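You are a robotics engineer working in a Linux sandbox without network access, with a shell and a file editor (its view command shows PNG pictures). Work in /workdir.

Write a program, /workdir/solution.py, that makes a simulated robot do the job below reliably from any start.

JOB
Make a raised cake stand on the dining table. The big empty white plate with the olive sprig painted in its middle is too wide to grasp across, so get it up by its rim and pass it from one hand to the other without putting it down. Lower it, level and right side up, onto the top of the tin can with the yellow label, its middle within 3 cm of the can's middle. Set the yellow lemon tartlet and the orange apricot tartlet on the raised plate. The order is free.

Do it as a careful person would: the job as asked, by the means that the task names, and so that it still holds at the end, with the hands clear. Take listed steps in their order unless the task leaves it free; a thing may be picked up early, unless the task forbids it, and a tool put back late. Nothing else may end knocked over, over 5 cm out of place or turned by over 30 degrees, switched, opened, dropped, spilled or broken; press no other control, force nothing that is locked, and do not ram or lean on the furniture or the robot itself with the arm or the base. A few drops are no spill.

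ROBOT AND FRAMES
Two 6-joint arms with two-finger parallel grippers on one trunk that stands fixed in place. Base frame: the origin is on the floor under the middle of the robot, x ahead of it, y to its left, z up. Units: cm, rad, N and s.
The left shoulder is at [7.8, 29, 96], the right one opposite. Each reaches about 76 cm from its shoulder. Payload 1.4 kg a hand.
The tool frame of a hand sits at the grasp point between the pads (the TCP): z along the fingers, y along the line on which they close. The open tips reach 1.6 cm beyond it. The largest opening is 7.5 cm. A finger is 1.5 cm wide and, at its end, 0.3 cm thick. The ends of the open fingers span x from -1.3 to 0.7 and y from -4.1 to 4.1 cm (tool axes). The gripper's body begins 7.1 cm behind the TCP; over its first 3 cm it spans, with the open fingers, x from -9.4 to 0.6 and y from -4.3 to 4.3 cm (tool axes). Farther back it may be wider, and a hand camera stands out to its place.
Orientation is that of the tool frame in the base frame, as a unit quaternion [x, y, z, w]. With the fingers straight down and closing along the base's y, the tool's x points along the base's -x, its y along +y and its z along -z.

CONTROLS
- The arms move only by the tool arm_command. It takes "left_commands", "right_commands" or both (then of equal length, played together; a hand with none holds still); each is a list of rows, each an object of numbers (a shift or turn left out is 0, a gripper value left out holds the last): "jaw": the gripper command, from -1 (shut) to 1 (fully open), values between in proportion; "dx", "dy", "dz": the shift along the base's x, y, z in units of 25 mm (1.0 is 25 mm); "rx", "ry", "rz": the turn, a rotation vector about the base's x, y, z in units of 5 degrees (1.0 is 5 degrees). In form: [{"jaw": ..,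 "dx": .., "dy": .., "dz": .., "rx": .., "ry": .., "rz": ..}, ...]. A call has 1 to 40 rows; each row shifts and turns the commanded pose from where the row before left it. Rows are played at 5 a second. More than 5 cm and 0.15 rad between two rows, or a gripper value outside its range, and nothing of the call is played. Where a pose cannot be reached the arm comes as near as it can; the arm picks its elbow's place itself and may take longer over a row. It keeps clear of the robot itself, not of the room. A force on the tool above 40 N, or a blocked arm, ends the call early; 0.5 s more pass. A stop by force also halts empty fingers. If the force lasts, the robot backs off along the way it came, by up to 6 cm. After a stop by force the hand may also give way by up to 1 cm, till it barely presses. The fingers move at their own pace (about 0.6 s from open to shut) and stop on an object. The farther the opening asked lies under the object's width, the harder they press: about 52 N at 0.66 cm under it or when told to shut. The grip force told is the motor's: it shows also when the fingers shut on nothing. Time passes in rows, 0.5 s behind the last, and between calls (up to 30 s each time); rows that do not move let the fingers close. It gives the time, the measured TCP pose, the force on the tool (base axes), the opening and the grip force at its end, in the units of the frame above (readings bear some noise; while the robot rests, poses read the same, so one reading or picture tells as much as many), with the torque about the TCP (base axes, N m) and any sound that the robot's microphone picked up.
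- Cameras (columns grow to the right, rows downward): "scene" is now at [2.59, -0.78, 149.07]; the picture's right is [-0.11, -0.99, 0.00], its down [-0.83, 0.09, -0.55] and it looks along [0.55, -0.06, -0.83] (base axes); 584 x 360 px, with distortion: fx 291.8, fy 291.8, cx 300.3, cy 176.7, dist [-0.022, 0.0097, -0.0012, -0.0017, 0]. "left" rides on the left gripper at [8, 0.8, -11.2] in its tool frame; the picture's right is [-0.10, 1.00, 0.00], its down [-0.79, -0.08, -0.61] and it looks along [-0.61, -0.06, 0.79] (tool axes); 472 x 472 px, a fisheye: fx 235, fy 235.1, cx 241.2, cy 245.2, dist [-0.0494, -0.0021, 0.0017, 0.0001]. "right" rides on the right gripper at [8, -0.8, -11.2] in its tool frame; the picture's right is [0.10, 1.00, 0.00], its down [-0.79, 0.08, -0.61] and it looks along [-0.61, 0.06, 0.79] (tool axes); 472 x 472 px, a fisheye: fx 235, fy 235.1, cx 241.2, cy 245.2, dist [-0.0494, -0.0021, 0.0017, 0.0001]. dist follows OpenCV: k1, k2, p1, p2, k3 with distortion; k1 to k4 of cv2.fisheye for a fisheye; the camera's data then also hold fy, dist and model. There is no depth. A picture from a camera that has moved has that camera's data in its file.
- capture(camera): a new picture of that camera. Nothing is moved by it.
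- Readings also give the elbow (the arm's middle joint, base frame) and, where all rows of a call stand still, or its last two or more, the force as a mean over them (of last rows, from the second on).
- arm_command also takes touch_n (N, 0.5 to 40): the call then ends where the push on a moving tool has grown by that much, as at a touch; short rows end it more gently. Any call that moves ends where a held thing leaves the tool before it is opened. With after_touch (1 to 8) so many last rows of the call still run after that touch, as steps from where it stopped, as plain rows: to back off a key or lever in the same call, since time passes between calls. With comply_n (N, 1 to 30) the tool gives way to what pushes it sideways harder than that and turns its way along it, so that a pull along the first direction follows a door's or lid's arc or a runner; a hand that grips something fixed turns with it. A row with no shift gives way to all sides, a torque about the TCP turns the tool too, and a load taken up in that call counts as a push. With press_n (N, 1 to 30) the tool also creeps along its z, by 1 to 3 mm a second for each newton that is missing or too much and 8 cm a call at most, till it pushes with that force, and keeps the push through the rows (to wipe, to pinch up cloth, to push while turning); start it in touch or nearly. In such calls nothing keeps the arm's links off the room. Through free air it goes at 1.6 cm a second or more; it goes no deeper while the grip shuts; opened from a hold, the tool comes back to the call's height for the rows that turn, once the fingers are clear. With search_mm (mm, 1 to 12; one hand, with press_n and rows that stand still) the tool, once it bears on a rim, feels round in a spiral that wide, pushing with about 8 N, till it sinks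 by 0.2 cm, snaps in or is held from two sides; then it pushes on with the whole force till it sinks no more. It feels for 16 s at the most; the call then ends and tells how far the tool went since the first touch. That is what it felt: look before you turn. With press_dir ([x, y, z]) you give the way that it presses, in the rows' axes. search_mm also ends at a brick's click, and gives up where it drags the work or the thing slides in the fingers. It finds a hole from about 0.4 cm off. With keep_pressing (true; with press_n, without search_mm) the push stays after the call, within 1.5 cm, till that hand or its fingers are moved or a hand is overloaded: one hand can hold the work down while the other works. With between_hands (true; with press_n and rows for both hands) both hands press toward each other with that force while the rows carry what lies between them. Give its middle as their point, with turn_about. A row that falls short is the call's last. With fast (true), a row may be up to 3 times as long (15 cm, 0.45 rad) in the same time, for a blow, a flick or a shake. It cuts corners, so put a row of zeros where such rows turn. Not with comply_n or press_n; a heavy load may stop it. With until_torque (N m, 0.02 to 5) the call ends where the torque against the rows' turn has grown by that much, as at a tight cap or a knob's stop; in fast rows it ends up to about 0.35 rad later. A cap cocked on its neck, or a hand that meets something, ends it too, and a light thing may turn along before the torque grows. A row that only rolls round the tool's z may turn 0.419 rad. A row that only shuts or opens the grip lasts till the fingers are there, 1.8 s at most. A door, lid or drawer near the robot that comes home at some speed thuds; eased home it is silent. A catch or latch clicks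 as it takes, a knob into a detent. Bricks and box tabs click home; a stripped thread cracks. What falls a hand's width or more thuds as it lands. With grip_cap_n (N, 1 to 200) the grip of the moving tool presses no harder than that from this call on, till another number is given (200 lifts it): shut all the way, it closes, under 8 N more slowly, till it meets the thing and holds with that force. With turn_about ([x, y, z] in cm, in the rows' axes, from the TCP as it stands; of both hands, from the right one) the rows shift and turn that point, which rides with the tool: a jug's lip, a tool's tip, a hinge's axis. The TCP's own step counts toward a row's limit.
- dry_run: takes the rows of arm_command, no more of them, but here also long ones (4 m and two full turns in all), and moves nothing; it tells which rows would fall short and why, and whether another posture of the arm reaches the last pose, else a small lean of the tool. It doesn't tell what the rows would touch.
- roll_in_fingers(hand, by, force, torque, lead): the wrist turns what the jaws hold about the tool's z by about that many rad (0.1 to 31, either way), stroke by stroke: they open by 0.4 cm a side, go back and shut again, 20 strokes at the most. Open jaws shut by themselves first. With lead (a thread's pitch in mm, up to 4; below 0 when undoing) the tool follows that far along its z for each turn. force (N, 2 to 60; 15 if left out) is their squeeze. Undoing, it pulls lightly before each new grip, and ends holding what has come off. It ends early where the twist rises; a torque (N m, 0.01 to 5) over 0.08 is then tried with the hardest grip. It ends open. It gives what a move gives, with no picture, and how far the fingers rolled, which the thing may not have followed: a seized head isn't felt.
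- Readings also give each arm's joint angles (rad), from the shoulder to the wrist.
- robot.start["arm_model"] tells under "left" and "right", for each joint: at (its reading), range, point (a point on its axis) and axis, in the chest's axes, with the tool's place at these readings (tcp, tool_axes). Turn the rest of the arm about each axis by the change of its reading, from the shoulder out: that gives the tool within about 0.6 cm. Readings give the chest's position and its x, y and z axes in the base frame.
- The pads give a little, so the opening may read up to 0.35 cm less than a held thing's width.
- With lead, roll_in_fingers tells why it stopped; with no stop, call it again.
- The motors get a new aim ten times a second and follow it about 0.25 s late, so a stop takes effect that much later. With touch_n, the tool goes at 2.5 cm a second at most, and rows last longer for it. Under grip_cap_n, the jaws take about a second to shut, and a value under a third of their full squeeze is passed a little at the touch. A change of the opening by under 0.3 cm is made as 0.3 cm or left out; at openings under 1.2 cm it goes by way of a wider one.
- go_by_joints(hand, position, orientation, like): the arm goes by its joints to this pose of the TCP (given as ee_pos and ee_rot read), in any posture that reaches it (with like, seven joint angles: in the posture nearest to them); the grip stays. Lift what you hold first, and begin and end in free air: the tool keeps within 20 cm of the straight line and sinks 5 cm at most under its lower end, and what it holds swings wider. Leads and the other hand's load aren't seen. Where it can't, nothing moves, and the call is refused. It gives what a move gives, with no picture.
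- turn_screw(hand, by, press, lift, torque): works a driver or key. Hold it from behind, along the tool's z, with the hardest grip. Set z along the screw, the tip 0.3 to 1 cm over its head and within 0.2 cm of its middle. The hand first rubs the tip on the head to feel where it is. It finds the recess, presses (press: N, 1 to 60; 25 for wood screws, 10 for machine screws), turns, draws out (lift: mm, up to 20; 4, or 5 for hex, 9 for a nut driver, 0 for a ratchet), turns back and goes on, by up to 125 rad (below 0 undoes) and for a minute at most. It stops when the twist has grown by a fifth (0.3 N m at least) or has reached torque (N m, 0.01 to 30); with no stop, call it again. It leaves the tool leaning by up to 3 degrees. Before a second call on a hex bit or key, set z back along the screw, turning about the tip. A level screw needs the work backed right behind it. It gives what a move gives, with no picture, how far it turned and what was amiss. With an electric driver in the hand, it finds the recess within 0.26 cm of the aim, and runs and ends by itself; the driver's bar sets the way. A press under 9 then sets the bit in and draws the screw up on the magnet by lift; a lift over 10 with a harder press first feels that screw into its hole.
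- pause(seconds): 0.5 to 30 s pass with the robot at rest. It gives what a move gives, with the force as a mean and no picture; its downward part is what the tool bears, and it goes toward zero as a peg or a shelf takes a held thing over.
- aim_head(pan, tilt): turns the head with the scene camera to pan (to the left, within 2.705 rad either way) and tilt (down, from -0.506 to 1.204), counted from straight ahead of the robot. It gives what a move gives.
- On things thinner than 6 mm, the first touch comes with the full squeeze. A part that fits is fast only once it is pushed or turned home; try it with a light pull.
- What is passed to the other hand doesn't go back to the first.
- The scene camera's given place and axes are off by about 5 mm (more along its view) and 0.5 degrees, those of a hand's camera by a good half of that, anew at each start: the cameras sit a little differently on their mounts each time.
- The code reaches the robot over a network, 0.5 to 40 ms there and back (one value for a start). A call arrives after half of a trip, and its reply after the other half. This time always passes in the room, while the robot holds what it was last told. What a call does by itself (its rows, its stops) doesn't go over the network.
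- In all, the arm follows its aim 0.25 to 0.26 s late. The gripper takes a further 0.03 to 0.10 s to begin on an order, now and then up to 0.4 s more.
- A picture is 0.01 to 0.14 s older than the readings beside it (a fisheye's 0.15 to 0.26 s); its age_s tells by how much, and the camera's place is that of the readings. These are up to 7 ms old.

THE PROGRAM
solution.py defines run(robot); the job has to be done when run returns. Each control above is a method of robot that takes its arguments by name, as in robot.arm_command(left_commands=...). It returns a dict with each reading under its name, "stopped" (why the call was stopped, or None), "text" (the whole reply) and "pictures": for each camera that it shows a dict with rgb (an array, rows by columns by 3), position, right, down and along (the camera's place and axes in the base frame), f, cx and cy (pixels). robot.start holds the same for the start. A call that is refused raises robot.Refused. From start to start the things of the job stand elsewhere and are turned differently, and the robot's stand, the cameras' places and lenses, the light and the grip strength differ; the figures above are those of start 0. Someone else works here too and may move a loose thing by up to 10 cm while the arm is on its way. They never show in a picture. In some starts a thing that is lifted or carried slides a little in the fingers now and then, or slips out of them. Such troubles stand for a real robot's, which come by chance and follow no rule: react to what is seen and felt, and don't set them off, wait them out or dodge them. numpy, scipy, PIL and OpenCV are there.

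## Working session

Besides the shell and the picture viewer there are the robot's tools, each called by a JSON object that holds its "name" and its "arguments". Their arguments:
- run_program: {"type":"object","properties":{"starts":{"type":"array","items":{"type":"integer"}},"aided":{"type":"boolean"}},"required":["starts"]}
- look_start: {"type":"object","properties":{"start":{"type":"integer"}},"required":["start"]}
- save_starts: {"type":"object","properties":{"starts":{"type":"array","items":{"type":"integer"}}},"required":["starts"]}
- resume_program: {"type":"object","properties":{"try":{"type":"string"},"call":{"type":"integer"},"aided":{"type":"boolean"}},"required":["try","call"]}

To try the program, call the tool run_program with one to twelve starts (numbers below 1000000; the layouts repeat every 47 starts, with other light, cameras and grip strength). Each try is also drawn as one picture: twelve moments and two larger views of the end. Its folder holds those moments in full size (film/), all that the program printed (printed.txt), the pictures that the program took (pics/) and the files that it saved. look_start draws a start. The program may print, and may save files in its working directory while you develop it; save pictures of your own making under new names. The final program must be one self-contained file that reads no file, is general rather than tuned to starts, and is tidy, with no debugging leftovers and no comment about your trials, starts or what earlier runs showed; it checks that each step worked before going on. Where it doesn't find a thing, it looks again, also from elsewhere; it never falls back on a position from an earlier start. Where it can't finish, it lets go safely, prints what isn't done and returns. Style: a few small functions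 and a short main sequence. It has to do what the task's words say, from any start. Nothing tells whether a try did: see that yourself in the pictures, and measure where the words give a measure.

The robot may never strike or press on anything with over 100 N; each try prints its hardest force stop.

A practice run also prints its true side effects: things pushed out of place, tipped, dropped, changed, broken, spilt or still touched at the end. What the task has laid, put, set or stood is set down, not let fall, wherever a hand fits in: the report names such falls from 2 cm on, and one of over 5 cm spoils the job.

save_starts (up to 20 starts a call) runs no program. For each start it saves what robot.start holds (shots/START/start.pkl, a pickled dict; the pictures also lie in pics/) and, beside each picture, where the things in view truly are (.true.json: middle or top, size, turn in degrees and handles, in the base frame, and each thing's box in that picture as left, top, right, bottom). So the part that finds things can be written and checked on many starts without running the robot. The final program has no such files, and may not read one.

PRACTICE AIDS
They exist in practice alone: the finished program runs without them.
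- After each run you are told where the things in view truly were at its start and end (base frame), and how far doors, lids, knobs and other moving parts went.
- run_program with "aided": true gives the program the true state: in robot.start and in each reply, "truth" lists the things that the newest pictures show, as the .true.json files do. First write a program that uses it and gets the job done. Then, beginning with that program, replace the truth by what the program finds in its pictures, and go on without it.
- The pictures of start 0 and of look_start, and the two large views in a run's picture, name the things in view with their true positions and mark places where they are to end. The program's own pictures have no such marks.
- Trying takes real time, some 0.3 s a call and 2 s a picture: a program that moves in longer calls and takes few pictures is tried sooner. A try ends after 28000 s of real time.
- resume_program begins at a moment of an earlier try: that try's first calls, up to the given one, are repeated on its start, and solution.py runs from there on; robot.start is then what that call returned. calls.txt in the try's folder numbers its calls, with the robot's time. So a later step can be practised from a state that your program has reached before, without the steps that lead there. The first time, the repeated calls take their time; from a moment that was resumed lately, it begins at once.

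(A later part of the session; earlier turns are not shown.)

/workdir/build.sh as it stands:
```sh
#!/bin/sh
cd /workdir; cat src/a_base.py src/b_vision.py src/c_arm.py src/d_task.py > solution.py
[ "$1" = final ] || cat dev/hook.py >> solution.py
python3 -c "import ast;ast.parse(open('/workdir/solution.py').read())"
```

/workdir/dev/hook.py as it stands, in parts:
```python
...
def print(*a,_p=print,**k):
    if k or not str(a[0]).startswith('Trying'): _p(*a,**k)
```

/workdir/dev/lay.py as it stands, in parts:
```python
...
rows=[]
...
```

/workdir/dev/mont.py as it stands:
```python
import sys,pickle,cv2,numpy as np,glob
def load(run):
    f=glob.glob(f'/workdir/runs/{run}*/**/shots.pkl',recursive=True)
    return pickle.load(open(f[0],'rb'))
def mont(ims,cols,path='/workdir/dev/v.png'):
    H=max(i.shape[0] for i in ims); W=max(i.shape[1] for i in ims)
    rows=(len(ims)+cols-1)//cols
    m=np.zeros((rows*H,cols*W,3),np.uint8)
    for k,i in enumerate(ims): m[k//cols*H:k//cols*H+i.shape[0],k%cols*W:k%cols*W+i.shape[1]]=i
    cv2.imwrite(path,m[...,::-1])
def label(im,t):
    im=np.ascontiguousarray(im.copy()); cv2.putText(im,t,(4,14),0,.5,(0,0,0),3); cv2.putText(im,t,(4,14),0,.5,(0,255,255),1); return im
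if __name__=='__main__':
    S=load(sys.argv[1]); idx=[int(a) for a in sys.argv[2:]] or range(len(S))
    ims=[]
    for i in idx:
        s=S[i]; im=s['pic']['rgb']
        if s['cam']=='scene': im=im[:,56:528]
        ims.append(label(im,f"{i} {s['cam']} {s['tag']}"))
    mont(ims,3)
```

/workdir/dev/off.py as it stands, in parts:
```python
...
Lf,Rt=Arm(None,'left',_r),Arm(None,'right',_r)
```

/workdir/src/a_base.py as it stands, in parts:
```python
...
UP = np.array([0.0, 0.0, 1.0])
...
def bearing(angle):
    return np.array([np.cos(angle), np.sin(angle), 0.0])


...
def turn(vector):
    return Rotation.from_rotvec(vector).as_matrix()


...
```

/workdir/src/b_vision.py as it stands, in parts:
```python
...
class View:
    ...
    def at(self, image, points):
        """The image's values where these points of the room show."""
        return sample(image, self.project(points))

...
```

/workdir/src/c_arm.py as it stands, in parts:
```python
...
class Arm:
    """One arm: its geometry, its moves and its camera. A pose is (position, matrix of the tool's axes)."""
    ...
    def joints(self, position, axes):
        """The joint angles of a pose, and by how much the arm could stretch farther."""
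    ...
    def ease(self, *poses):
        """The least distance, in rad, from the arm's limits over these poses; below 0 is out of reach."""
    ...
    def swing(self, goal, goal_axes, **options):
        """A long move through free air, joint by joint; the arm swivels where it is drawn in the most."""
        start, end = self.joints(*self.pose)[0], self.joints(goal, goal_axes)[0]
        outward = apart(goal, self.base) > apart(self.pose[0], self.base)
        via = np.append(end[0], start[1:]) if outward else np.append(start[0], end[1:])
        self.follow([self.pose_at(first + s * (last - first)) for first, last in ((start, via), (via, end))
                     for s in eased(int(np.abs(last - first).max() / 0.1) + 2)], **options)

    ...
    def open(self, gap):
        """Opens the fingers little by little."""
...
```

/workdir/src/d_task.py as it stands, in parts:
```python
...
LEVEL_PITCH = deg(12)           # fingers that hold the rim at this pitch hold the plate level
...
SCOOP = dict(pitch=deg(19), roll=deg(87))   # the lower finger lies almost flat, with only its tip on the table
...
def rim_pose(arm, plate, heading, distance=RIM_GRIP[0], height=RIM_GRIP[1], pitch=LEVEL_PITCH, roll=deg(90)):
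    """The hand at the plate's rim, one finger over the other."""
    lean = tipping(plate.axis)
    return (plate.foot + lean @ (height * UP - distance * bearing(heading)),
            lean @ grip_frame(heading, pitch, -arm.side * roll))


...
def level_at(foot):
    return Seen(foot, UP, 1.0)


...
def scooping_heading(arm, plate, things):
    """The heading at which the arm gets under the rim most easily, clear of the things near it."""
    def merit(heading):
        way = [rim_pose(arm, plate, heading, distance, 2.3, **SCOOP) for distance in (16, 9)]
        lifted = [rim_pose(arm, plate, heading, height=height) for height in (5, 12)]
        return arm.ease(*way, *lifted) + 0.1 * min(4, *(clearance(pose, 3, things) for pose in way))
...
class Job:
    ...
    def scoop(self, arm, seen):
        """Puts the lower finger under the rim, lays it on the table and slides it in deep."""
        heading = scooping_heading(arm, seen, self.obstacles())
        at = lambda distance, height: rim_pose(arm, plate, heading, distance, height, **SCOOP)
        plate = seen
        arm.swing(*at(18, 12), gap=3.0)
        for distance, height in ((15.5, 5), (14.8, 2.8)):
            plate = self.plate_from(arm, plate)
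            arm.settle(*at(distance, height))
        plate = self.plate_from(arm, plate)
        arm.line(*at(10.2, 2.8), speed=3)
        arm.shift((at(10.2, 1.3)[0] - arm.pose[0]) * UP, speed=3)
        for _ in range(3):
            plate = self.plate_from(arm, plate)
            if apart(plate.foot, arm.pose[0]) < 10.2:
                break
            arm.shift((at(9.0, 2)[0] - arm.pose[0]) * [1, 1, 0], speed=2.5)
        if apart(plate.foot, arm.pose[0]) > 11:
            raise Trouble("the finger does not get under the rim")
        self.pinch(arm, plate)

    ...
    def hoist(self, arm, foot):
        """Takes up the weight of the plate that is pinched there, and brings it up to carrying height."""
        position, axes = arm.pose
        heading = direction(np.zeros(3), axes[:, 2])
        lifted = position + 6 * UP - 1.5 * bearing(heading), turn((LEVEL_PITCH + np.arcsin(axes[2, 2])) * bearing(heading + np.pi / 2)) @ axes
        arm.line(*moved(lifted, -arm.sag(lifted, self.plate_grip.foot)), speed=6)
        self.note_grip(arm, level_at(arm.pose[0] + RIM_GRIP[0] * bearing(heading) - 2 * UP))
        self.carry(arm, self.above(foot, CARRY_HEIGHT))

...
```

```bash
cd /workdir && cat dev/hook.py && cat dev/t14.py && cat dev/rep.py && cat dev/off.py && cat dev/lay.py && cat dev/show.py && ls runs | tail -20
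```

```text
# ======== dev hook
import sys as _sys, pickle as _pickle, traceback as _tb
np.set_printoptions(precision=1, suppress=True, linewidth=200)
_LOG=open('log.txt','w'); _SHOTS=[]; _T={}
def _log(*a): print(*a,file=_LOG,flush=True)
def _who():
    f=_sys._getframe(2); out=[]
    while f:
        if type(f.f_locals.get('self')).__name__=='Job' and f.f_code.co_name not in('look','<lambda>','held_plate'): out.append(f'{f.f_code.co_name}:{f.f_lineno}')
        f=f.f_back
    return '<'.join(out[:2])
def _hpr(R):
    z=R[:,2]; h=np.arctan2(z[1],z[0]); p=-np.arcsin(z[2]); F=grip_frame(h,p)
    return np.degrees([h,p,np.arctan2(R[:,0]@F[:,1],R[:,0]@F[:,0])]).round().astype(int)
class _Spy:
    def __init__(s,r): s._r=r; s.start=r.start; s.Refused=r.Refused; s.n=0; s.last=r.start
    def __getattr__(s,name):
        def f(**k):
            r=getattr(s._r,name)(**k); s.n+=1
            tr=''
            for t in r.get('truth') or []:
                if 'centre' in t and t['name'][:3] in('din','lem','apr','can'):
                    new=(tuple(t['centre']),t.get('tilt')); key=t['name'][:3]
                    if _T.get(key)!=new and name=='capture': tr+=f" [{key} {np.array(t['centre'])-[0,0,dict(din=.9,lem=1.6,apr=2.3,can=5.75)[key]]} {t.get('tilt')}]"; _T[key]=new
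            if name=='capture':
                _SHOTS.append(dict(tag=f'#{s.n} '+_who(),cam=k['camera'],pic=r['pictures'][k['camera']],truth=r.get('truth'),state={a:b for a,b in s.last.items() if a not in('pictures','text','truth')}))
                _log(f"#{s.n} {_who()} PIC{len(_SHOTS)-1} {k['camera']}{tr}")
            elif name=='arm_command':
                s.last=r; h='left' if 'left_commands' in k else 'right'
                _log(f"#{s.n} {_who()} t{r['clock']:.0f} {h[0]} {np.array(r[h+'_ee_pos'])} {_hpr(Rotation.from_quat(r[h+'_ee_rot']).as_matrix())} F{np.array(r[h+'_wrist_force']).round().astype(int)} g{r[h+'_finger_gap']} {r[h+'_grip_force']:.0f}N {r['stopped'] or ''}" +''.join(' NOTE '+l[:260] for l in r['text'].split('\n') if l.strip() and not l.startswith(('clock','left_','right_','chest','head pan','stopped in')) and 'joints allow' not in l))
            return r
        return f
_fit=fit
def fit(view,name,*a,**k):
    s=_fit(view,name,*a,**k); _log(f'      fit {name} {s.foot} ax{np.degrees(s.axis[:2])} q{s.quality:.2f}')
    if _SHOTS: _SHOTS[-1].setdefault('fits',[]).append((name,tuple(s),a,k))
    return s
_ton=tartlets_on
def tartlets_on(view,plate):
    r=_ton(view,plate); _log('      on plate',list(r),[round(float(x[1]),2) for x in spots_like(view,"apricot",view.yellow,plate.foot+PLATE_FLOOR*UP,10,count=3)]); return r
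_Trouble=Trouble.__init__
def _ti(s,*a): _log('!!!! TROUBLE',*a); Exception.__init__(s,*a)
Trouble.__init__=_ti
_run=run
def run(robot):
    try: _run(_Spy(robot))
    except Trouble as e: print('uncaught',e)
    finally: _pickle.dump(_SHOTS,open('shots.pkl','wb'))

def print(*a,_p=print,**k):
    if k or not str(a[0]).startswith('Trying'): _p(*a,**k)
from off import *
from lay import rows
for n,T in enumerate(rows):
    if 'din' not in T: continue
    P=level_at(np.array([*T['din'],76.5])); things={'can':np.array([*T['can'],76.5])}
    h=scooping_heading(Rt,P,things)
    way=[rim_pose(Rt,P,h,d,z,**SCOOP) for d,z in ((18,12),(15.5,5),(14.8,2.8),(9,2))]+[rim_pose(Rt,P,h,11,6)]
    e=Rt.ease(*way)
    if e<.22: print(n,T['din'],round(np.degrees(h)),round(np.degrees(h-direction(Rt.base,P.foot))),[round(float(Rt.ease(w)),2) for w in way],np.degrees(Rt.joints(*way[3])[0]).round())
import sys,glob,re
for d in sorted(glob.glob(f'/workdir/runs/{sys.argv[1]}_*'),key=lambda d:int(d.split('start')[1])):
    L=open(d+'/log.txt').read().split('\n'); out=[]
    for i,l in enumerate(L):
        if l.startswith('!!!!'):
            prev=[x for x in L[:i] if x.startswith('#')][-1]
            out.append(prev.split()[0]+' '+prev.split()[1]+' '+re.sub(r'stopped in row \d+ \(\w+ hand\): ','',l[13:]).replace('; the commanded pose is now the measured one','')[:70])
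    print(d.split('start')[1],len([l for l in L if l.startswith('#')]),'calls',*['\n      '+o for o in out[:6]],f'(+{len(out)-6})' if len(out)>6 else '')
import sys; sys.path.insert(0,'/workdir/dev')
from mont import *
exec(''.join(open(f'/workdir/src/{n}.py').read() for n in ('a_base','b_vision','c_arm','d_task')))
np.set_printoptions(precision=1, suppress=True, linewidth=200)
_r={'chest position':[0,0,96]}
Lf,Rt=Arm(None,'left',_r),Arm(None,'right',_r)
import json,glob,numpy as np
rows=[]
for n in range(47):
    T={}
    for f in glob.glob(f'/workdir/shots/{n}/pics/*.true.json'):
        for t in json.load(open(f))['things']:
            if 'centre' in t: T[t['name'][:3]]=np.array(t['centre'][:2])
    rows.append(T)
L,R=np.array([6,30]),np.array([6,-30])
if __name__=='__main__':
  for n,T in sorted(enumerate(rows),key=lambda x:-np.linalg.norm(x[1].get('can',L)-L)):
    s=f'{n:2d}'
    for k in ('din','can','lem','apr'):
        s+=f' | {k[0]}'+(' %3.0f %3.0f L%2.0f R%2.0f'%(*T[k],np.linalg.norm(T[k]-L),np.linalg.norm(T[k]-R)) if k in T else ' -'*8)
    print(s)
from off import *
# usage: show.py RUN:idx ... [-l]  draws the logged fits (refitted with current code if -r)
ims=[]
for a in sys.argv[1:]:
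    if a[0]=='-': continue
    run,idx=a.split(':'); S=pickle.load(open(glob.glob(f'/workdir/runs/{run}*/shots.pkl')[0],'rb'))
    for i in map(int,idx.split(',')):
        s=S[i]; v=View(s['pic']); im=s['pic']['rgb'].copy(); t=''
        for name,seen,args,k in s.get('fits',[])[-1:]:
            e=fit(v,name,*args,**k) if '-r' in sys.argv else Seen(*seen)
            if '-l' in sys.argv: im=np.repeat((np.clip(v.likeness(name,e.foot),0,1)*255).astype(np.uint8)[...,None],3,2).copy()
            for p in v.project(outline(v,name,e.foot,e.axis,60)@tipping(e.axis).T+e.foot): cv2.circle(im,tuple(map(int,np.round(p))),1,(255,0,0),-1)
            t=f'q{e.quality:.2f}'
        if s['cam']=='scene': im=im[:,56:528]
        ims.append(label(im,f"{run} {i} {t}"))
mont(ims,3)
010_start0
011_start0
012_start0
013_start0
014_start0
015_start0
016_start1
016_start2
016_start3
016_start4
016_start5
016_start6
016_start7
016_start8
017_start3
018_start3
019_start8
020_start4
021_start5
022_start5
```

```bash
cd /workdir && python3 dev/t14.py; python3 dev/lay.py
```

```text
4 [ 45.5 -30.9] 56 58 [-0.14, 0.16, 0.25, 0.34, 0.18] [-39.  56.  85.  40.  70. -19.]
19 [32.1 -1.4] 105 57 [-0.15, 0.15, 0.23, 0.35, 0.18] [  9.  55.  86.  41.  70. -21.]
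22 [ 49.7 -36. ] 35 42 [0.32, 0.26, 0.32, 0.46, 0.18] [-42.  48. 110. -25.  67.  32.]
32 [ 49.2 -30.6] 39 40 [0.32, 0.29, 0.34, 0.49, 0.21] [-36.  47. 116. -33.  66.  36.]
35 [ 49.  -33.8] 37 42 [0.33, 0.24, 0.29, 0.44, 0.16] [-40.  47. 112. -24.  68.  30.]
38 [ 49.5 -38. ] 32 42 [0.32, 0.22, 0.27, 0.46, 0.18] [-45.  48. 110. -25.  67.  33.]
41 [ 49.3 -39.5] 33 45 [0.33, 0.27, 0.31, 0.41, 0.13] [-47.  49. 105. -16.  68.  27.]
45 [ 47.5 -46.6] 23 45 [0.33, 0.3, 0.3, 0.42, 0.14] [-56.  49. 105. -17.  68.  28.]
12 | d  54 -33 L79 R48 | c  80 -12 L85 R76 | l  50  12 L47 R60 | a  72  10 L69 R77
28 | d  55 -41 L86 R50 | c  75 -15 L83 R71 | l  49   3 L51 R55 | a  76  11 L72 R81
17 | d  53 -37 L82 R47 | c  77 -10 L82 R74 | l  50  24 L44 R70 | a  62  24 L57 R78
40 | d  56 -32 L80 R50 | c  78  -9 L82 R75 | l  51   5 L51 R57 | a  75  19 L70 R85
26 | d  55 -25 L74 R49 | c  73 -16 L81 R69 | l  50   3 L52 R55 | a  63  18 L59 R75
30 | d  59 -38 L86 R54 | c  72 -16 L81 R68 | l  49   8 L49 R58 | a  62   2 L63 R65
46 | d  55 -27 L75 R49 | c  75 -10 L80 R72 | l  50  17 L46 R65 | a  65  12 L61 R72
14 | d  63 -38 L88 R57 | c  72 -12 L79 R69 | l  51   5 L52 R58 | a  72  24 L67 R85
24 | d  55 -26 L75 R49 | c  80   7 L78 R83 | l  58  22 L52 R74 | a  64  31 L58 R84
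36 | d  52 -37 L82 R47 | c  72  -9 L77 R70 | l  47  -0 L51 R51 | a  63  26 L57 R80
 7 | d  54 -24 L72 R48 | c  75  -4 L77 R74 | l  55  27 L49 R75 | a  71  17 L66 R80
21 | d  58 -35 L83 R52 | c  72  -8 L76 R69 | l  48   7 L47 R56 | a  68  11 L65 R74
 3 | d  54 -35 L81 R48 | c  76   4 L75 R78 | l  62   9 L60 R68 | a  71  19 L66 R81
11 | d  54 -24 L72 R48 | c  76   4 L74 R78 | l  54  26 L48 R73 | a  64   5 L63 R68
41 | d  49 -40 L82 R44 | c  67 -13 L74 R63 | l  50  16 L46 R64 | a  68  23 L63 R82
 1 | d  53 -36 L82 R48 | c  74   2 L74 R75 | l  53  -3 L58 R54 | a  60  19 L55 R73
45 | d  48 -47 L87 R45 | c  72  -3 L73 R71 | l  49   6 L49 R57 | a  67  22 L61 R80
33 | d  56 -38 L84 R51 | c  73   1 L73 R73 | l  53  10 L51 R62 | a  75  12 L72 R81
38 | d  50 -38 L81 R44 | c  67  -8 L72 R65 | l  49  22 L44 R67 | a  67  19 L62 R78
34 | d  54 -29 L76 R48 | c  72   2 L72 R74 | l  48  19 L43 R65 | a  56  18 L51 R69
 0 | d  52 -35 L80 R46 | c  62 -13 L71 R59 | l  47  20 L42 R65 | a  71  23 L65 R84
 9 | d  53 -37 L82 R47 | c  60 -16 L71 R56 | l  64   2 L64 R66 | a  62  11 L60 R70
13 | d  58 -44 L91 R54 | c  61 -14 L70 R58 | l  48   5 L48 R55 | a  58  12 L55 R67
16 | d  60 -29 L80 R54 | c  69  -2 L70 R69 | l  55  24 L50 R73 | a  71  12 L67 R77
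32 | d  49 -31 L74 R43 | c  72   6 L70 R75 | l  60  13 L57 R69 | a  55  30 L49 R77
 2 | d  54 -33 L79 R49 | c  64  -7 L69 R63 | l  49   5 L50 R55 | a  71  18 L66 R81
42 | d  54 -41 L86 R49 | c  68   0 L69 R70 | l  52  11 L50 R62 | a  58  24 L53 R75
22 | d  50 -36 L79 R44 | c  68  -1 L69 R68 | l  62  16 L58 R72 | a  50  30 L44 R74
43 | d  52 -28 L74 R46 | c  66  -4 L69 R65 | l  53  -0 L56 R56 | a  60  21 L55 R75
 6 | d  62 -16 L73 R58 | c  71  10 L68 R76 | l  40  11 L39 R54 | a  45  26 L39 R69
31 | d  34   1 L40 R42 | c  56 -15 L67 R52 | l  60  26 L54 R78 | a  59   4 L59 R63
18 | d  60 -33 L83 R55 | c  66   2 L66 R68 | l  52   5 L52 R58 | a  72  21 L67 R84
44 | d  53 -32 L78 R47 | c  67   7 L65 R72 | l  49  18 L45 R65 | a  66  24 L60 R81
 8 | d  53 -37 L82 R48 | c  59  -7 L65 R58 | l  60  20 L55 R74 | a  68  18 L64 R78
 4 | d  46 -31 L73 R40 | c  67   8 L65 R72 | l  46  21 L41 R65 | a  57  15 L53 R68
19 | d  32  -1 L41 R39 | c  63   2 L64 R65 | l  54  13 L51 R65 | a  73   9 L70 R78
37 | d  54 -31 L78 R48 | c  61   0 L62 R62 | l  51  17 L47 R65 | a  73  19 L68 R83
25 | d  54 -32 L79 R48 | c  58  -4 L62 R58 | l  52  10 L50 R61 | a  69  15 L65 R77
23 | d  53 -33 L78 R47 | c  59   1 L61 R62 | l  48   6 L48 R55 | a  68  27 L63 R85
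27 | d  57 -39 L86 R52 | c  60   6 L59 R65 | l  60  23 L54 R75 | a  80  12 L77 R85
39 | d  62 -26 L79 R56 | c  58   6 L58 R64 | l  51  20 L47 R67 | a  64  18 L60 R76
29 | d  60 -23 L76 R54 | c  56   2 L57 R60 | l  66   7 L64 R70 | a  59  28 L53 R79
15 | d  54 -31 L78 R48 | c  55   1 L57 R58 | l  58  25 L53 R76 | a  73  18 L68 R82
20 | d  54 -26 L74 R49 | c  54   1 L57 R57 | l  60  22 L55 R75 | a  74  16 L69 R82
10 | d  62 -17 L73 R57 | c  59  12 L56 R68 | l  60  26 L54 R78 | a  72  21 L66 R83
 5 | d  54 -29 L76 R48 | c  57   6 L56 R62 | l  48  24 L43 R69 | a  56  25 L51 R75
35 | d  49 -34 L77 R43 | c  51  -2 L55 R53 | l  59  12 L56 R68 | a  70  23 L64 R83
```

```bash
cd /workdir && cat > dev/t15.py <<'E'
from off import *
from lay import rows
for n in (4,19,31,22,41,45,0,14):
    T=rows[n]
    P=level_at(np.array([*T['din'],76.5])); things={'can':np.array([*T['can'],76.5])}
    h=scooping_heading(Rt,P,things)
    print(n,T['din'],round(np.degrees(h)))
    for d,z in ((18,12),(17,10),(16,9),(16,8),(15.5,7),(15.5,5),(14.8,2.8),(9,2)):
        w=rim_pose(Rt,P,h,d,z,**SCOOP)
        print('   ',d,z,round(float(Rt.ease(w)),2),np.degrees(Rt.joints(*w)[0]).round(), (w[0]+w[1]@Arm.CAMERA).round(1))
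E
python3 dev/t15.py
```

```text
4 [ 45.5 -30.9] 56
    18 12 -0.14 [-52.  52.  68.  88.  64. -48.] [ 21.5 -50.8  92.1]
    17 10 -0.04 [-51.  53.  70.  83.  65. -46.] [ 22.  -49.9  90.1]
    16 9 0.04 [-49.  53.  72.  78.  66. -43.] [ 22.6 -49.1  89.1]
    16 8 0.06 [-49.  55.  72.  77.  66. -43.] [ 22.6 -49.1  88.1]
    15.5 7 0.11 [-49.  56.  73.  74.  66. -42.] [ 22.9 -48.7  87.1]
    15.5 5 0.16 [-49.  58.  73.  71.  66. -42.] [ 22.9 -48.7  85.1]
    14.8 2.8 0.25 [-48.  61.  74.  66.  67. -40.] [ 23.3 -48.1  82.9]
    9 2 0.34 [-39.  56.  85.  40.  70. -19.] [ 26.5 -43.3  82.1]
19 [32.1 -1.4] 105
    18 12 -0.15 [ -4.  52.  69.  89.  63. -50.] [ 31.3 -32.6  92.1]
    17 10 -0.05 [ -3.  53.  72.  83.  64. -47.] [ 31.1 -31.6  90.1]
    16 9 0.03 [ -1.  53.  74.  79.  65. -45.] [ 30.8 -30.6  89.1]
    16 8 0.05 [ -1.  54.  74.  77.  65. -45.] [ 30.8 -30.6  88.1]
    15.5 7 0.1 [ -0.  55.  75.  74.  66. -44.] [ 30.7 -30.1  87.1]
    15.5 5 0.15 [ -0.  58.  74.  72.  66. -44.] [ 30.7 -30.1  85.1]
    14.8 2.8 0.23 [  1.  61.  75.  67.  66. -42.] [ 30.5 -29.5  82.9]
    9 2 0.35 [  9.  55.  86.  41.  70. -21.] [ 29.  -23.9  82.1]
31 [33.9  0.8] 85
    18 12 0.32 [ -6.  25. 112.  33.  71.  -7.] [ 22.6 -28.3  92.1]
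    17 10 0.32 [ -4.  27. 115.  22.  71.  -1.] [ 22.7 -27.3  90.1]
    16 9 0.33 [ -2.  28. 117.  13.  71.   5.] [ 22.8 -26.3  89.1]
    16 8 0.33 [ -2.  30. 117.  11.  71.   5.] [ 22.8 -26.3  88.1]
    15.5 7 0.33 [ -1.  32. 118.   6.  71.   8.] [ 22.8 -25.8  87.1]
    15.5 5 0.33 [ -1.  36. 118.   1.  71.   8.] [ 22.8 -25.8  85.1]
    14.8 2.8 0.34 [  0.  41. 119.  -8.  70.  12.] [ 22.9 -25.1  82.9]
    9 2 0.38 [ 11.  45. 122. -39.  66.  38.] [ 23.3 -19.3  82.1]
22 [ 49.7 -36. ] 35
    18 12 0.32 [-57.  32.  99.  40.  71.  -9.] [ 20.1 -45.7  92.1]
    17 10 0.26 [-56.  34. 102.  30.  71.  -4.] [ 20.9 -45.1  90.1]
    16 9 0.27 [-54.  35. 104.  23.  71.   2.] [ 21.7 -44.6  89.1]
    16 8 0.24 [-54.  37. 104.  21.  71.   2.] [ 21.7 -44.6  88.1]
    15.5 7 0.26 [-53.  38. 105.  16.  71.   4.] [ 22.1 -44.3  87.1]
    15.5 5 0.26 [-53.  42. 105.  13.  71.   4.] [ 22.1 -44.3  85.1]
    14.8 2.8 0.32 [-52.  46. 106.   5.  71.   8.] [ 22.7 -43.9  82.9]
    9 2 0.46 [-42.  48. 110. -25.  67.  32.] [ 27.5 -40.6  82.1]
41 [ 49.3 -39.5] 33
    18 12 0.33 [-61.  36.  93.  48.  71. -14.] [ 19.3 -48.1  92.1]
    17 10 0.32 [-59.  38.  96.  39.  71.  -9.] [ 20.2 -47.6  90.1]
    16 9 0.3 [-58.  38.  98.  32.  71.  -4.] [ 21.  -47.   89.1]
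    16 8 0.27 [-58.  40.  98.  30.  71.  -4.] [ 21.  -47.   88.1]
    15.5 7 0.27 [-57.  41.  99.  25.  71.  -2.] [ 21.5 -46.8  87.1]
    15.5 5 0.27 [-57.  45.  99.  22.  71.  -2.] [ 21.5 -46.8  85.1]
    14.8 2.8 0.31 [-56.  48.  99.  14.  71.   1.] [ 22.  -46.4  82.9]
    9 2 0.41 [-47.  49. 105. -16.  68.  27.] [ 26.9 -43.3  82.1]
45 [ 47.5 -46.6] 23
    18 12 0.33 [-70.  36.  93.  47.  71. -13.] [ 16.5 -50.2  92.1]
    17 10 0.32 [-68.  38.  95.  38.  71.  -8.] [ 17.5 -49.8  90.1]
    16 9 0.32 [-67.  39.  97.  31.  71.  -3.] [ 18.4 -49.4  89.1]
    16 8 0.32 [-67.  40.  97.  29.  71.  -3.] [ 18.4 -49.4  88.1]
    15.5 7 0.3 [-66.  41.  98.  24.  71.  -1.] [ 18.8 -49.2  87.1]
    15.5 5 0.3 [-66.  45.  98.  21.  71.  -1.] [ 18.8 -49.2  85.1]
    14.8 2.8 0.3 [-65.  48.  99.  13.  71.   3.] [ 19.5 -48.9  82.9]
    9 2 0.42 [-56.  49. 105. -17.  68.  28.] [ 24.8 -46.7  82.1]
0 [ 52.2 -34.7] 32
    18 12 0.35 [-53.  26. 111.  13.  70.  14.] [ 22.1 -42.8  92.1]
    17 10 0.37 [-51.  29. 113.   4.  70.  19.] [ 23.  -42.3  90.1]
    16 9 0.39 [-49.  31. 114.  -4.  69.  23.] [ 23.8 -41.8  89.1]
    16 8 0.39 [-49.  33. 114.  -6.  69.  23.] [ 23.8 -41.8  88.1]
    15.5 7 0.4 [-48.  35. 115. -10.  69.  25.] [ 24.2 -41.5  87.1]
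    15.5 5 0.4 [-48.  39. 115. -14.  69.  25.] [ 24.2 -41.5  85.1]
    14.8 2.8 0.42 [-47.  44. 114. -22.  68.  28.] [ 24.8 -41.2  82.9]
    9 2 0.62 [-38.  49. 113. -41.  62.  46.] [ 29.8 -38.1  82.1]
14 [ 62.7 -37.8] 30
    18 12 0.53 [-44.  37.  96.  -7.  65.  40.] [ 32.3 -44.9  92.1]
    17 10 0.56 [-42.  40.  97. -13.  64.  42.] [ 33.2 -44.4  90.1]
    16 9 0.6 [-41.  43.  96. -16.  63.  44.] [ 34.1 -43.9  89.1]
    16 8 0.6 [-41.  44.  96. -18.  63.  44.] [ 34.1 -43.9  88.1]
    15.5 7 0.61 [-40.  46.  96. -21.  63.  45.] [ 34.5 -43.6  87.1]
    15.5 5 0.61 [-40.  50.  95. -24.  63.  45.] [ 34.5 -43.6  85.1]
    14.8 2.8 0.63 [-39.  54.  94. -28.  62.  47.] [ 35.1 -43.3  82.9]
    9 2 0.8 [-32.  59.  88. -34.  57.  55.] [ 40.2 -40.4  82.1]
```

```bash
cd /workdir && python3 - <<'E'
import re
p='src/d_task.py'; s=open(p).read()
s=s.replace("""        way = [rim_pose(arm, plate, heading, distance, 2.3, **SCOOP) for distance in (16, 9)]
""","""        way = [rim_pose(arm, plate, heading, *stop, **SCOOP) for stop in ((16.5, 9), (15, 2.3), (9, 2.3))]
""")
s=s.replace("arm.swing(*at(18, 12), gap=3.0)","arm.swing(*at(16.5, 9), gap=3.0)")
s=s.replace("""        lifted = position + 6 * UP - 1.5 * bearing(heading), turn((LEVEL_PITCH + np.arcsin(axes[2, 2])) * bearing(heading + np.pi / 2)) @ axes
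""","""        levelling = turn((LEVEL_PITCH + np.arcsin(axes[2, 2])) * bearing(heading + np.pi / 2))
        lifted = position + 6 * UP - 1.5 * bearing(heading), levelling @ axes
""")
open(p,'w').write(s)
p='dev/t14.py'; s=open(p).read()
s=s.replace('(18,12)','(16.5,9)'); open(p,'w').write(s)
E
python3 dev/t14.py; ./build.sh
```

```text
4 [ 45.5 -30.9] 54 55 [0.11, 0.27, 0.36, 0.33, 0.14] [-39.  53.  91.  31.  71. -12.]
19 [32.1 -1.4] 88 40 [0.3, 0.26, 0.26, 0.29, 0.11] [  7.  43. 122. -25.  69.  25.]
22 [ 49.7 -36. ] 35 42 [0.24, 0.26, 0.32, 0.46, 0.18] [-42.  48. 110. -25.  67.  32.]
32 [ 49.2 -30.6] 39 40 [0.25, 0.29, 0.34, 0.49, 0.21] [-36.  47. 116. -33.  66.  36.]
35 [ 49.  -33.8] 37 42 [0.21, 0.24, 0.29, 0.44, 0.16] [-40.  47. 112. -24.  68.  30.]
38 [ 49.5 -38. ] 32 42 [0.21, 0.22, 0.27, 0.46, 0.18] [-45.  48. 110. -25.  67.  33.]
41 [ 49.3 -39.5] 30 42 [0.19, 0.19, 0.24, 0.46, 0.18] [-47.  48. 110. -25.  67.  33.]
45 [ 47.5 -46.6] 21 42 [0.24, 0.18, 0.19, 0.47, 0.19] [-56.  48. 109. -25.  67.  33.]
```

{"name": "run_program", "arguments": {"starts": [0,3,4,6,8,19], "aided": true}}

```text
start 0: the program ran to its end; ended at 206 s after 122 calls; force stops 0; side effects: none; picture: runs/023_start0/film.png
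truly, at the start (base frame, cm): dinner plate middle [52.2, -34.7, 77.4], turned -82.0 degrees; can of fruit middle [62.4, -13.1, 82.2], turned 16.0 degrees; lemon tartlet middle [47.2, 20.0, 78.1], turned -136.0 degrees; apricot tartlet middle [70.9, 23.1, 78.8], turned -56.0 degrees
truly, at the end (base frame, cm): dinner plate middle [62.0, -12.9, 88.9], turned -52.0 degrees; can of fruit middle [62.4, -13.1, 82.2], turned 16.0 degrees; lemon tartlet middle [63.7, -9.0, 90.5], turned -160.0 degrees; apricot tartlet middle [57.8, -13.8, 91.2], turned -86.0 degrees
Done.

start 3: the program ran to its end; ended at 215 s after 125 calls; force stops 0; side effects: none; picture: runs/023_start3/film.png
truly, at the start (base frame, cm): dinner plate middle [53.9, -34.8, 77.4], turned 21.0 degrees; can of fruit middle [76.2, 4.2, 82.2], turned 69.0 degrees; lemon tartlet middle [62.3, 8.6, 78.1], turned 84.0 degrees; apricot tartlet middle [70.7, 19.4, 78.8], turned 123.0 degrees
truly, at the end (base frame, cm): dinner plate middle [75.8, 4.6, 88.9], turned 74.0 degrees; can of fruit middle [76.2, 4.2, 82.2], turned 69.0 degrees; lemon tartlet middle [75.0, 9.1, 90.5], turned 101.0 degrees; apricot tartlet middle [74.8, 0.6, 91.2], turned 125.0 degrees
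Done.

start 4: the program ran to its end; ended at 209 s after 126 calls; force stops 0; side effects: none; picture: runs/023_start4/film.png
truly, at the start (base frame, cm): dinner plate middle [45.5, -30.9, 77.4], turned 106.0 degrees; can of fruit middle [66.9, 8.1, 82.2], turned 65.0 degrees; lemon tartlet middle [45.8, 20.9, 78.1], turned -80.0 degrees; apricot tartlet middle [56.6, 15.4, 78.8], turned -53.0 degrees
truly, at the end (base frame, cm): dinner plate middle [66.1, 8.2, 88.9], turned 144.0 degrees; can of fruit middle [66.9, 8.1, 82.2], turned 65.0 degrees; lemon tartlet middle [65.7, 12.9, 90.5], turned -79.0 degrees; apricot tartlet middle [63.5, 5.1, 91.2], turned -53.0 degrees
Done.

start 6: the program ran to its end; ended at 218 s after 140 calls; force stops 0; side effects: none; picture: runs/023_start6/film.png
truly, at the start (base frame, cm): dinner plate middle [62.3, -15.7, 77.4], turned 53.0 degrees; can of fruit middle [71.0, 10.1, 82.2], turned -70.0 degrees; lemon tartlet middle [40.4, 11.3, 78.1], turned 85.0 degrees; apricot tartlet middle [45.0, 26.5, 78.8], turned 27.0 degrees; wire napkin holder middle [34.3, 54.8, 81.1], turned -149.0 degrees; white napkin middle [34.3, 54.8, 77.8], its own corners [[37.0, 65.3, 77.7], [36.4, 65.0, 77.8], [36.8, 64.7, 77.9], [37.0, 64.6, 78.0]], 27% lying open
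truly, at the end (base frame, cm): dinner plate middle [70.3, 9.8, 88.9], turned 76.0 degrees; can of fruit middle [71.0, 10.1, 82.2], turned -70.0 degrees; lemon tartlet middle [69.8, 14.0, 90.5], turned 89.0 degrees; apricot tartlet middle [68.9, 5.0, 91.2], turned 8.0 degrees; wire napkin holder middle [34.3, 54.8, 81.1], turned -149.0 degrees; white napkin middle [34.3, 54.8, 77.8], its own corners [[37.0, 65.3, 77.7], [36.4, 65.0, 77.8], [36.8, 64.7, 77.9], [37.0, 64.6, 78.0]], 27% lying open; strawberry tartlet middle [28.6, 72.5, 80.0], turned -135.0 degrees; flower bunch middle [55.7, 54.4, 102.2], turned -136.0 degrees; flower jug middle [53.2, 52.9, 86.6], turned 173.0 degrees; cake plate middle [25.8, 75.3, 77.6], turned -135.0 degrees
Done.

start 8: the program ran to its end; ended at 203 s after 120 calls; force stops 0; side effects: none; picture: runs/023_start8/film.png
truly, at the start (base frame, cm): dinner plate middle [53.0, -37.2, 77.4], turned 78.0 degrees; can of fruit middle [59.4, -7.2, 82.2], turned -124.0 degrees; lemon tartlet middle [59.8, 20.3, 78.1], turned 28.0 degrees; apricot tartlet middle [68.3, 17.5, 78.8], turned -19.0 degrees
truly, at the end (base frame, cm): dinner plate middle [59.1, -7.0, 88.9], turned 112.0 degrees; can of fruit middle [59.4, -7.2, 82.2], turned -124.0 degrees; lemon tartlet middle [60.0, -2.6, 90.5], turned 7.0 degrees; apricot tartlet middle [55.5, -9.8, 91.2], turned -41.0 degrees
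Done.

start 19: the program ran to its end; ended at 221 s after 128 calls; force stops 0; side effects: none; picture: runs/023_start19/film.png
truly, at the start (base frame, cm): dinner plate middle [32.1, -1.4, 77.4], turned 59.0 degrees; can of fruit middle [63.0, 1.6, 82.2], turned 33.0 degrees; lemon tartlet middle [54.3, 13.4, 78.1], turned -143.0 degrees; apricot tartlet middle [73.1, 9.1, 78.8], turned -130.0 degrees
truly, at the end (base frame, cm): dinner plate middle [62.6, 1.9, 88.9], turned 47.0 degrees; can of fruit middle [63.0, 1.6, 82.2], turned 33.0 degrees; lemon tartlet middle [62.7, 6.5, 90.5], turned -154.0 degrees; apricot tartlet middle [60.4, -1.8, 91.2], turned -133.0 degrees
Done.
```

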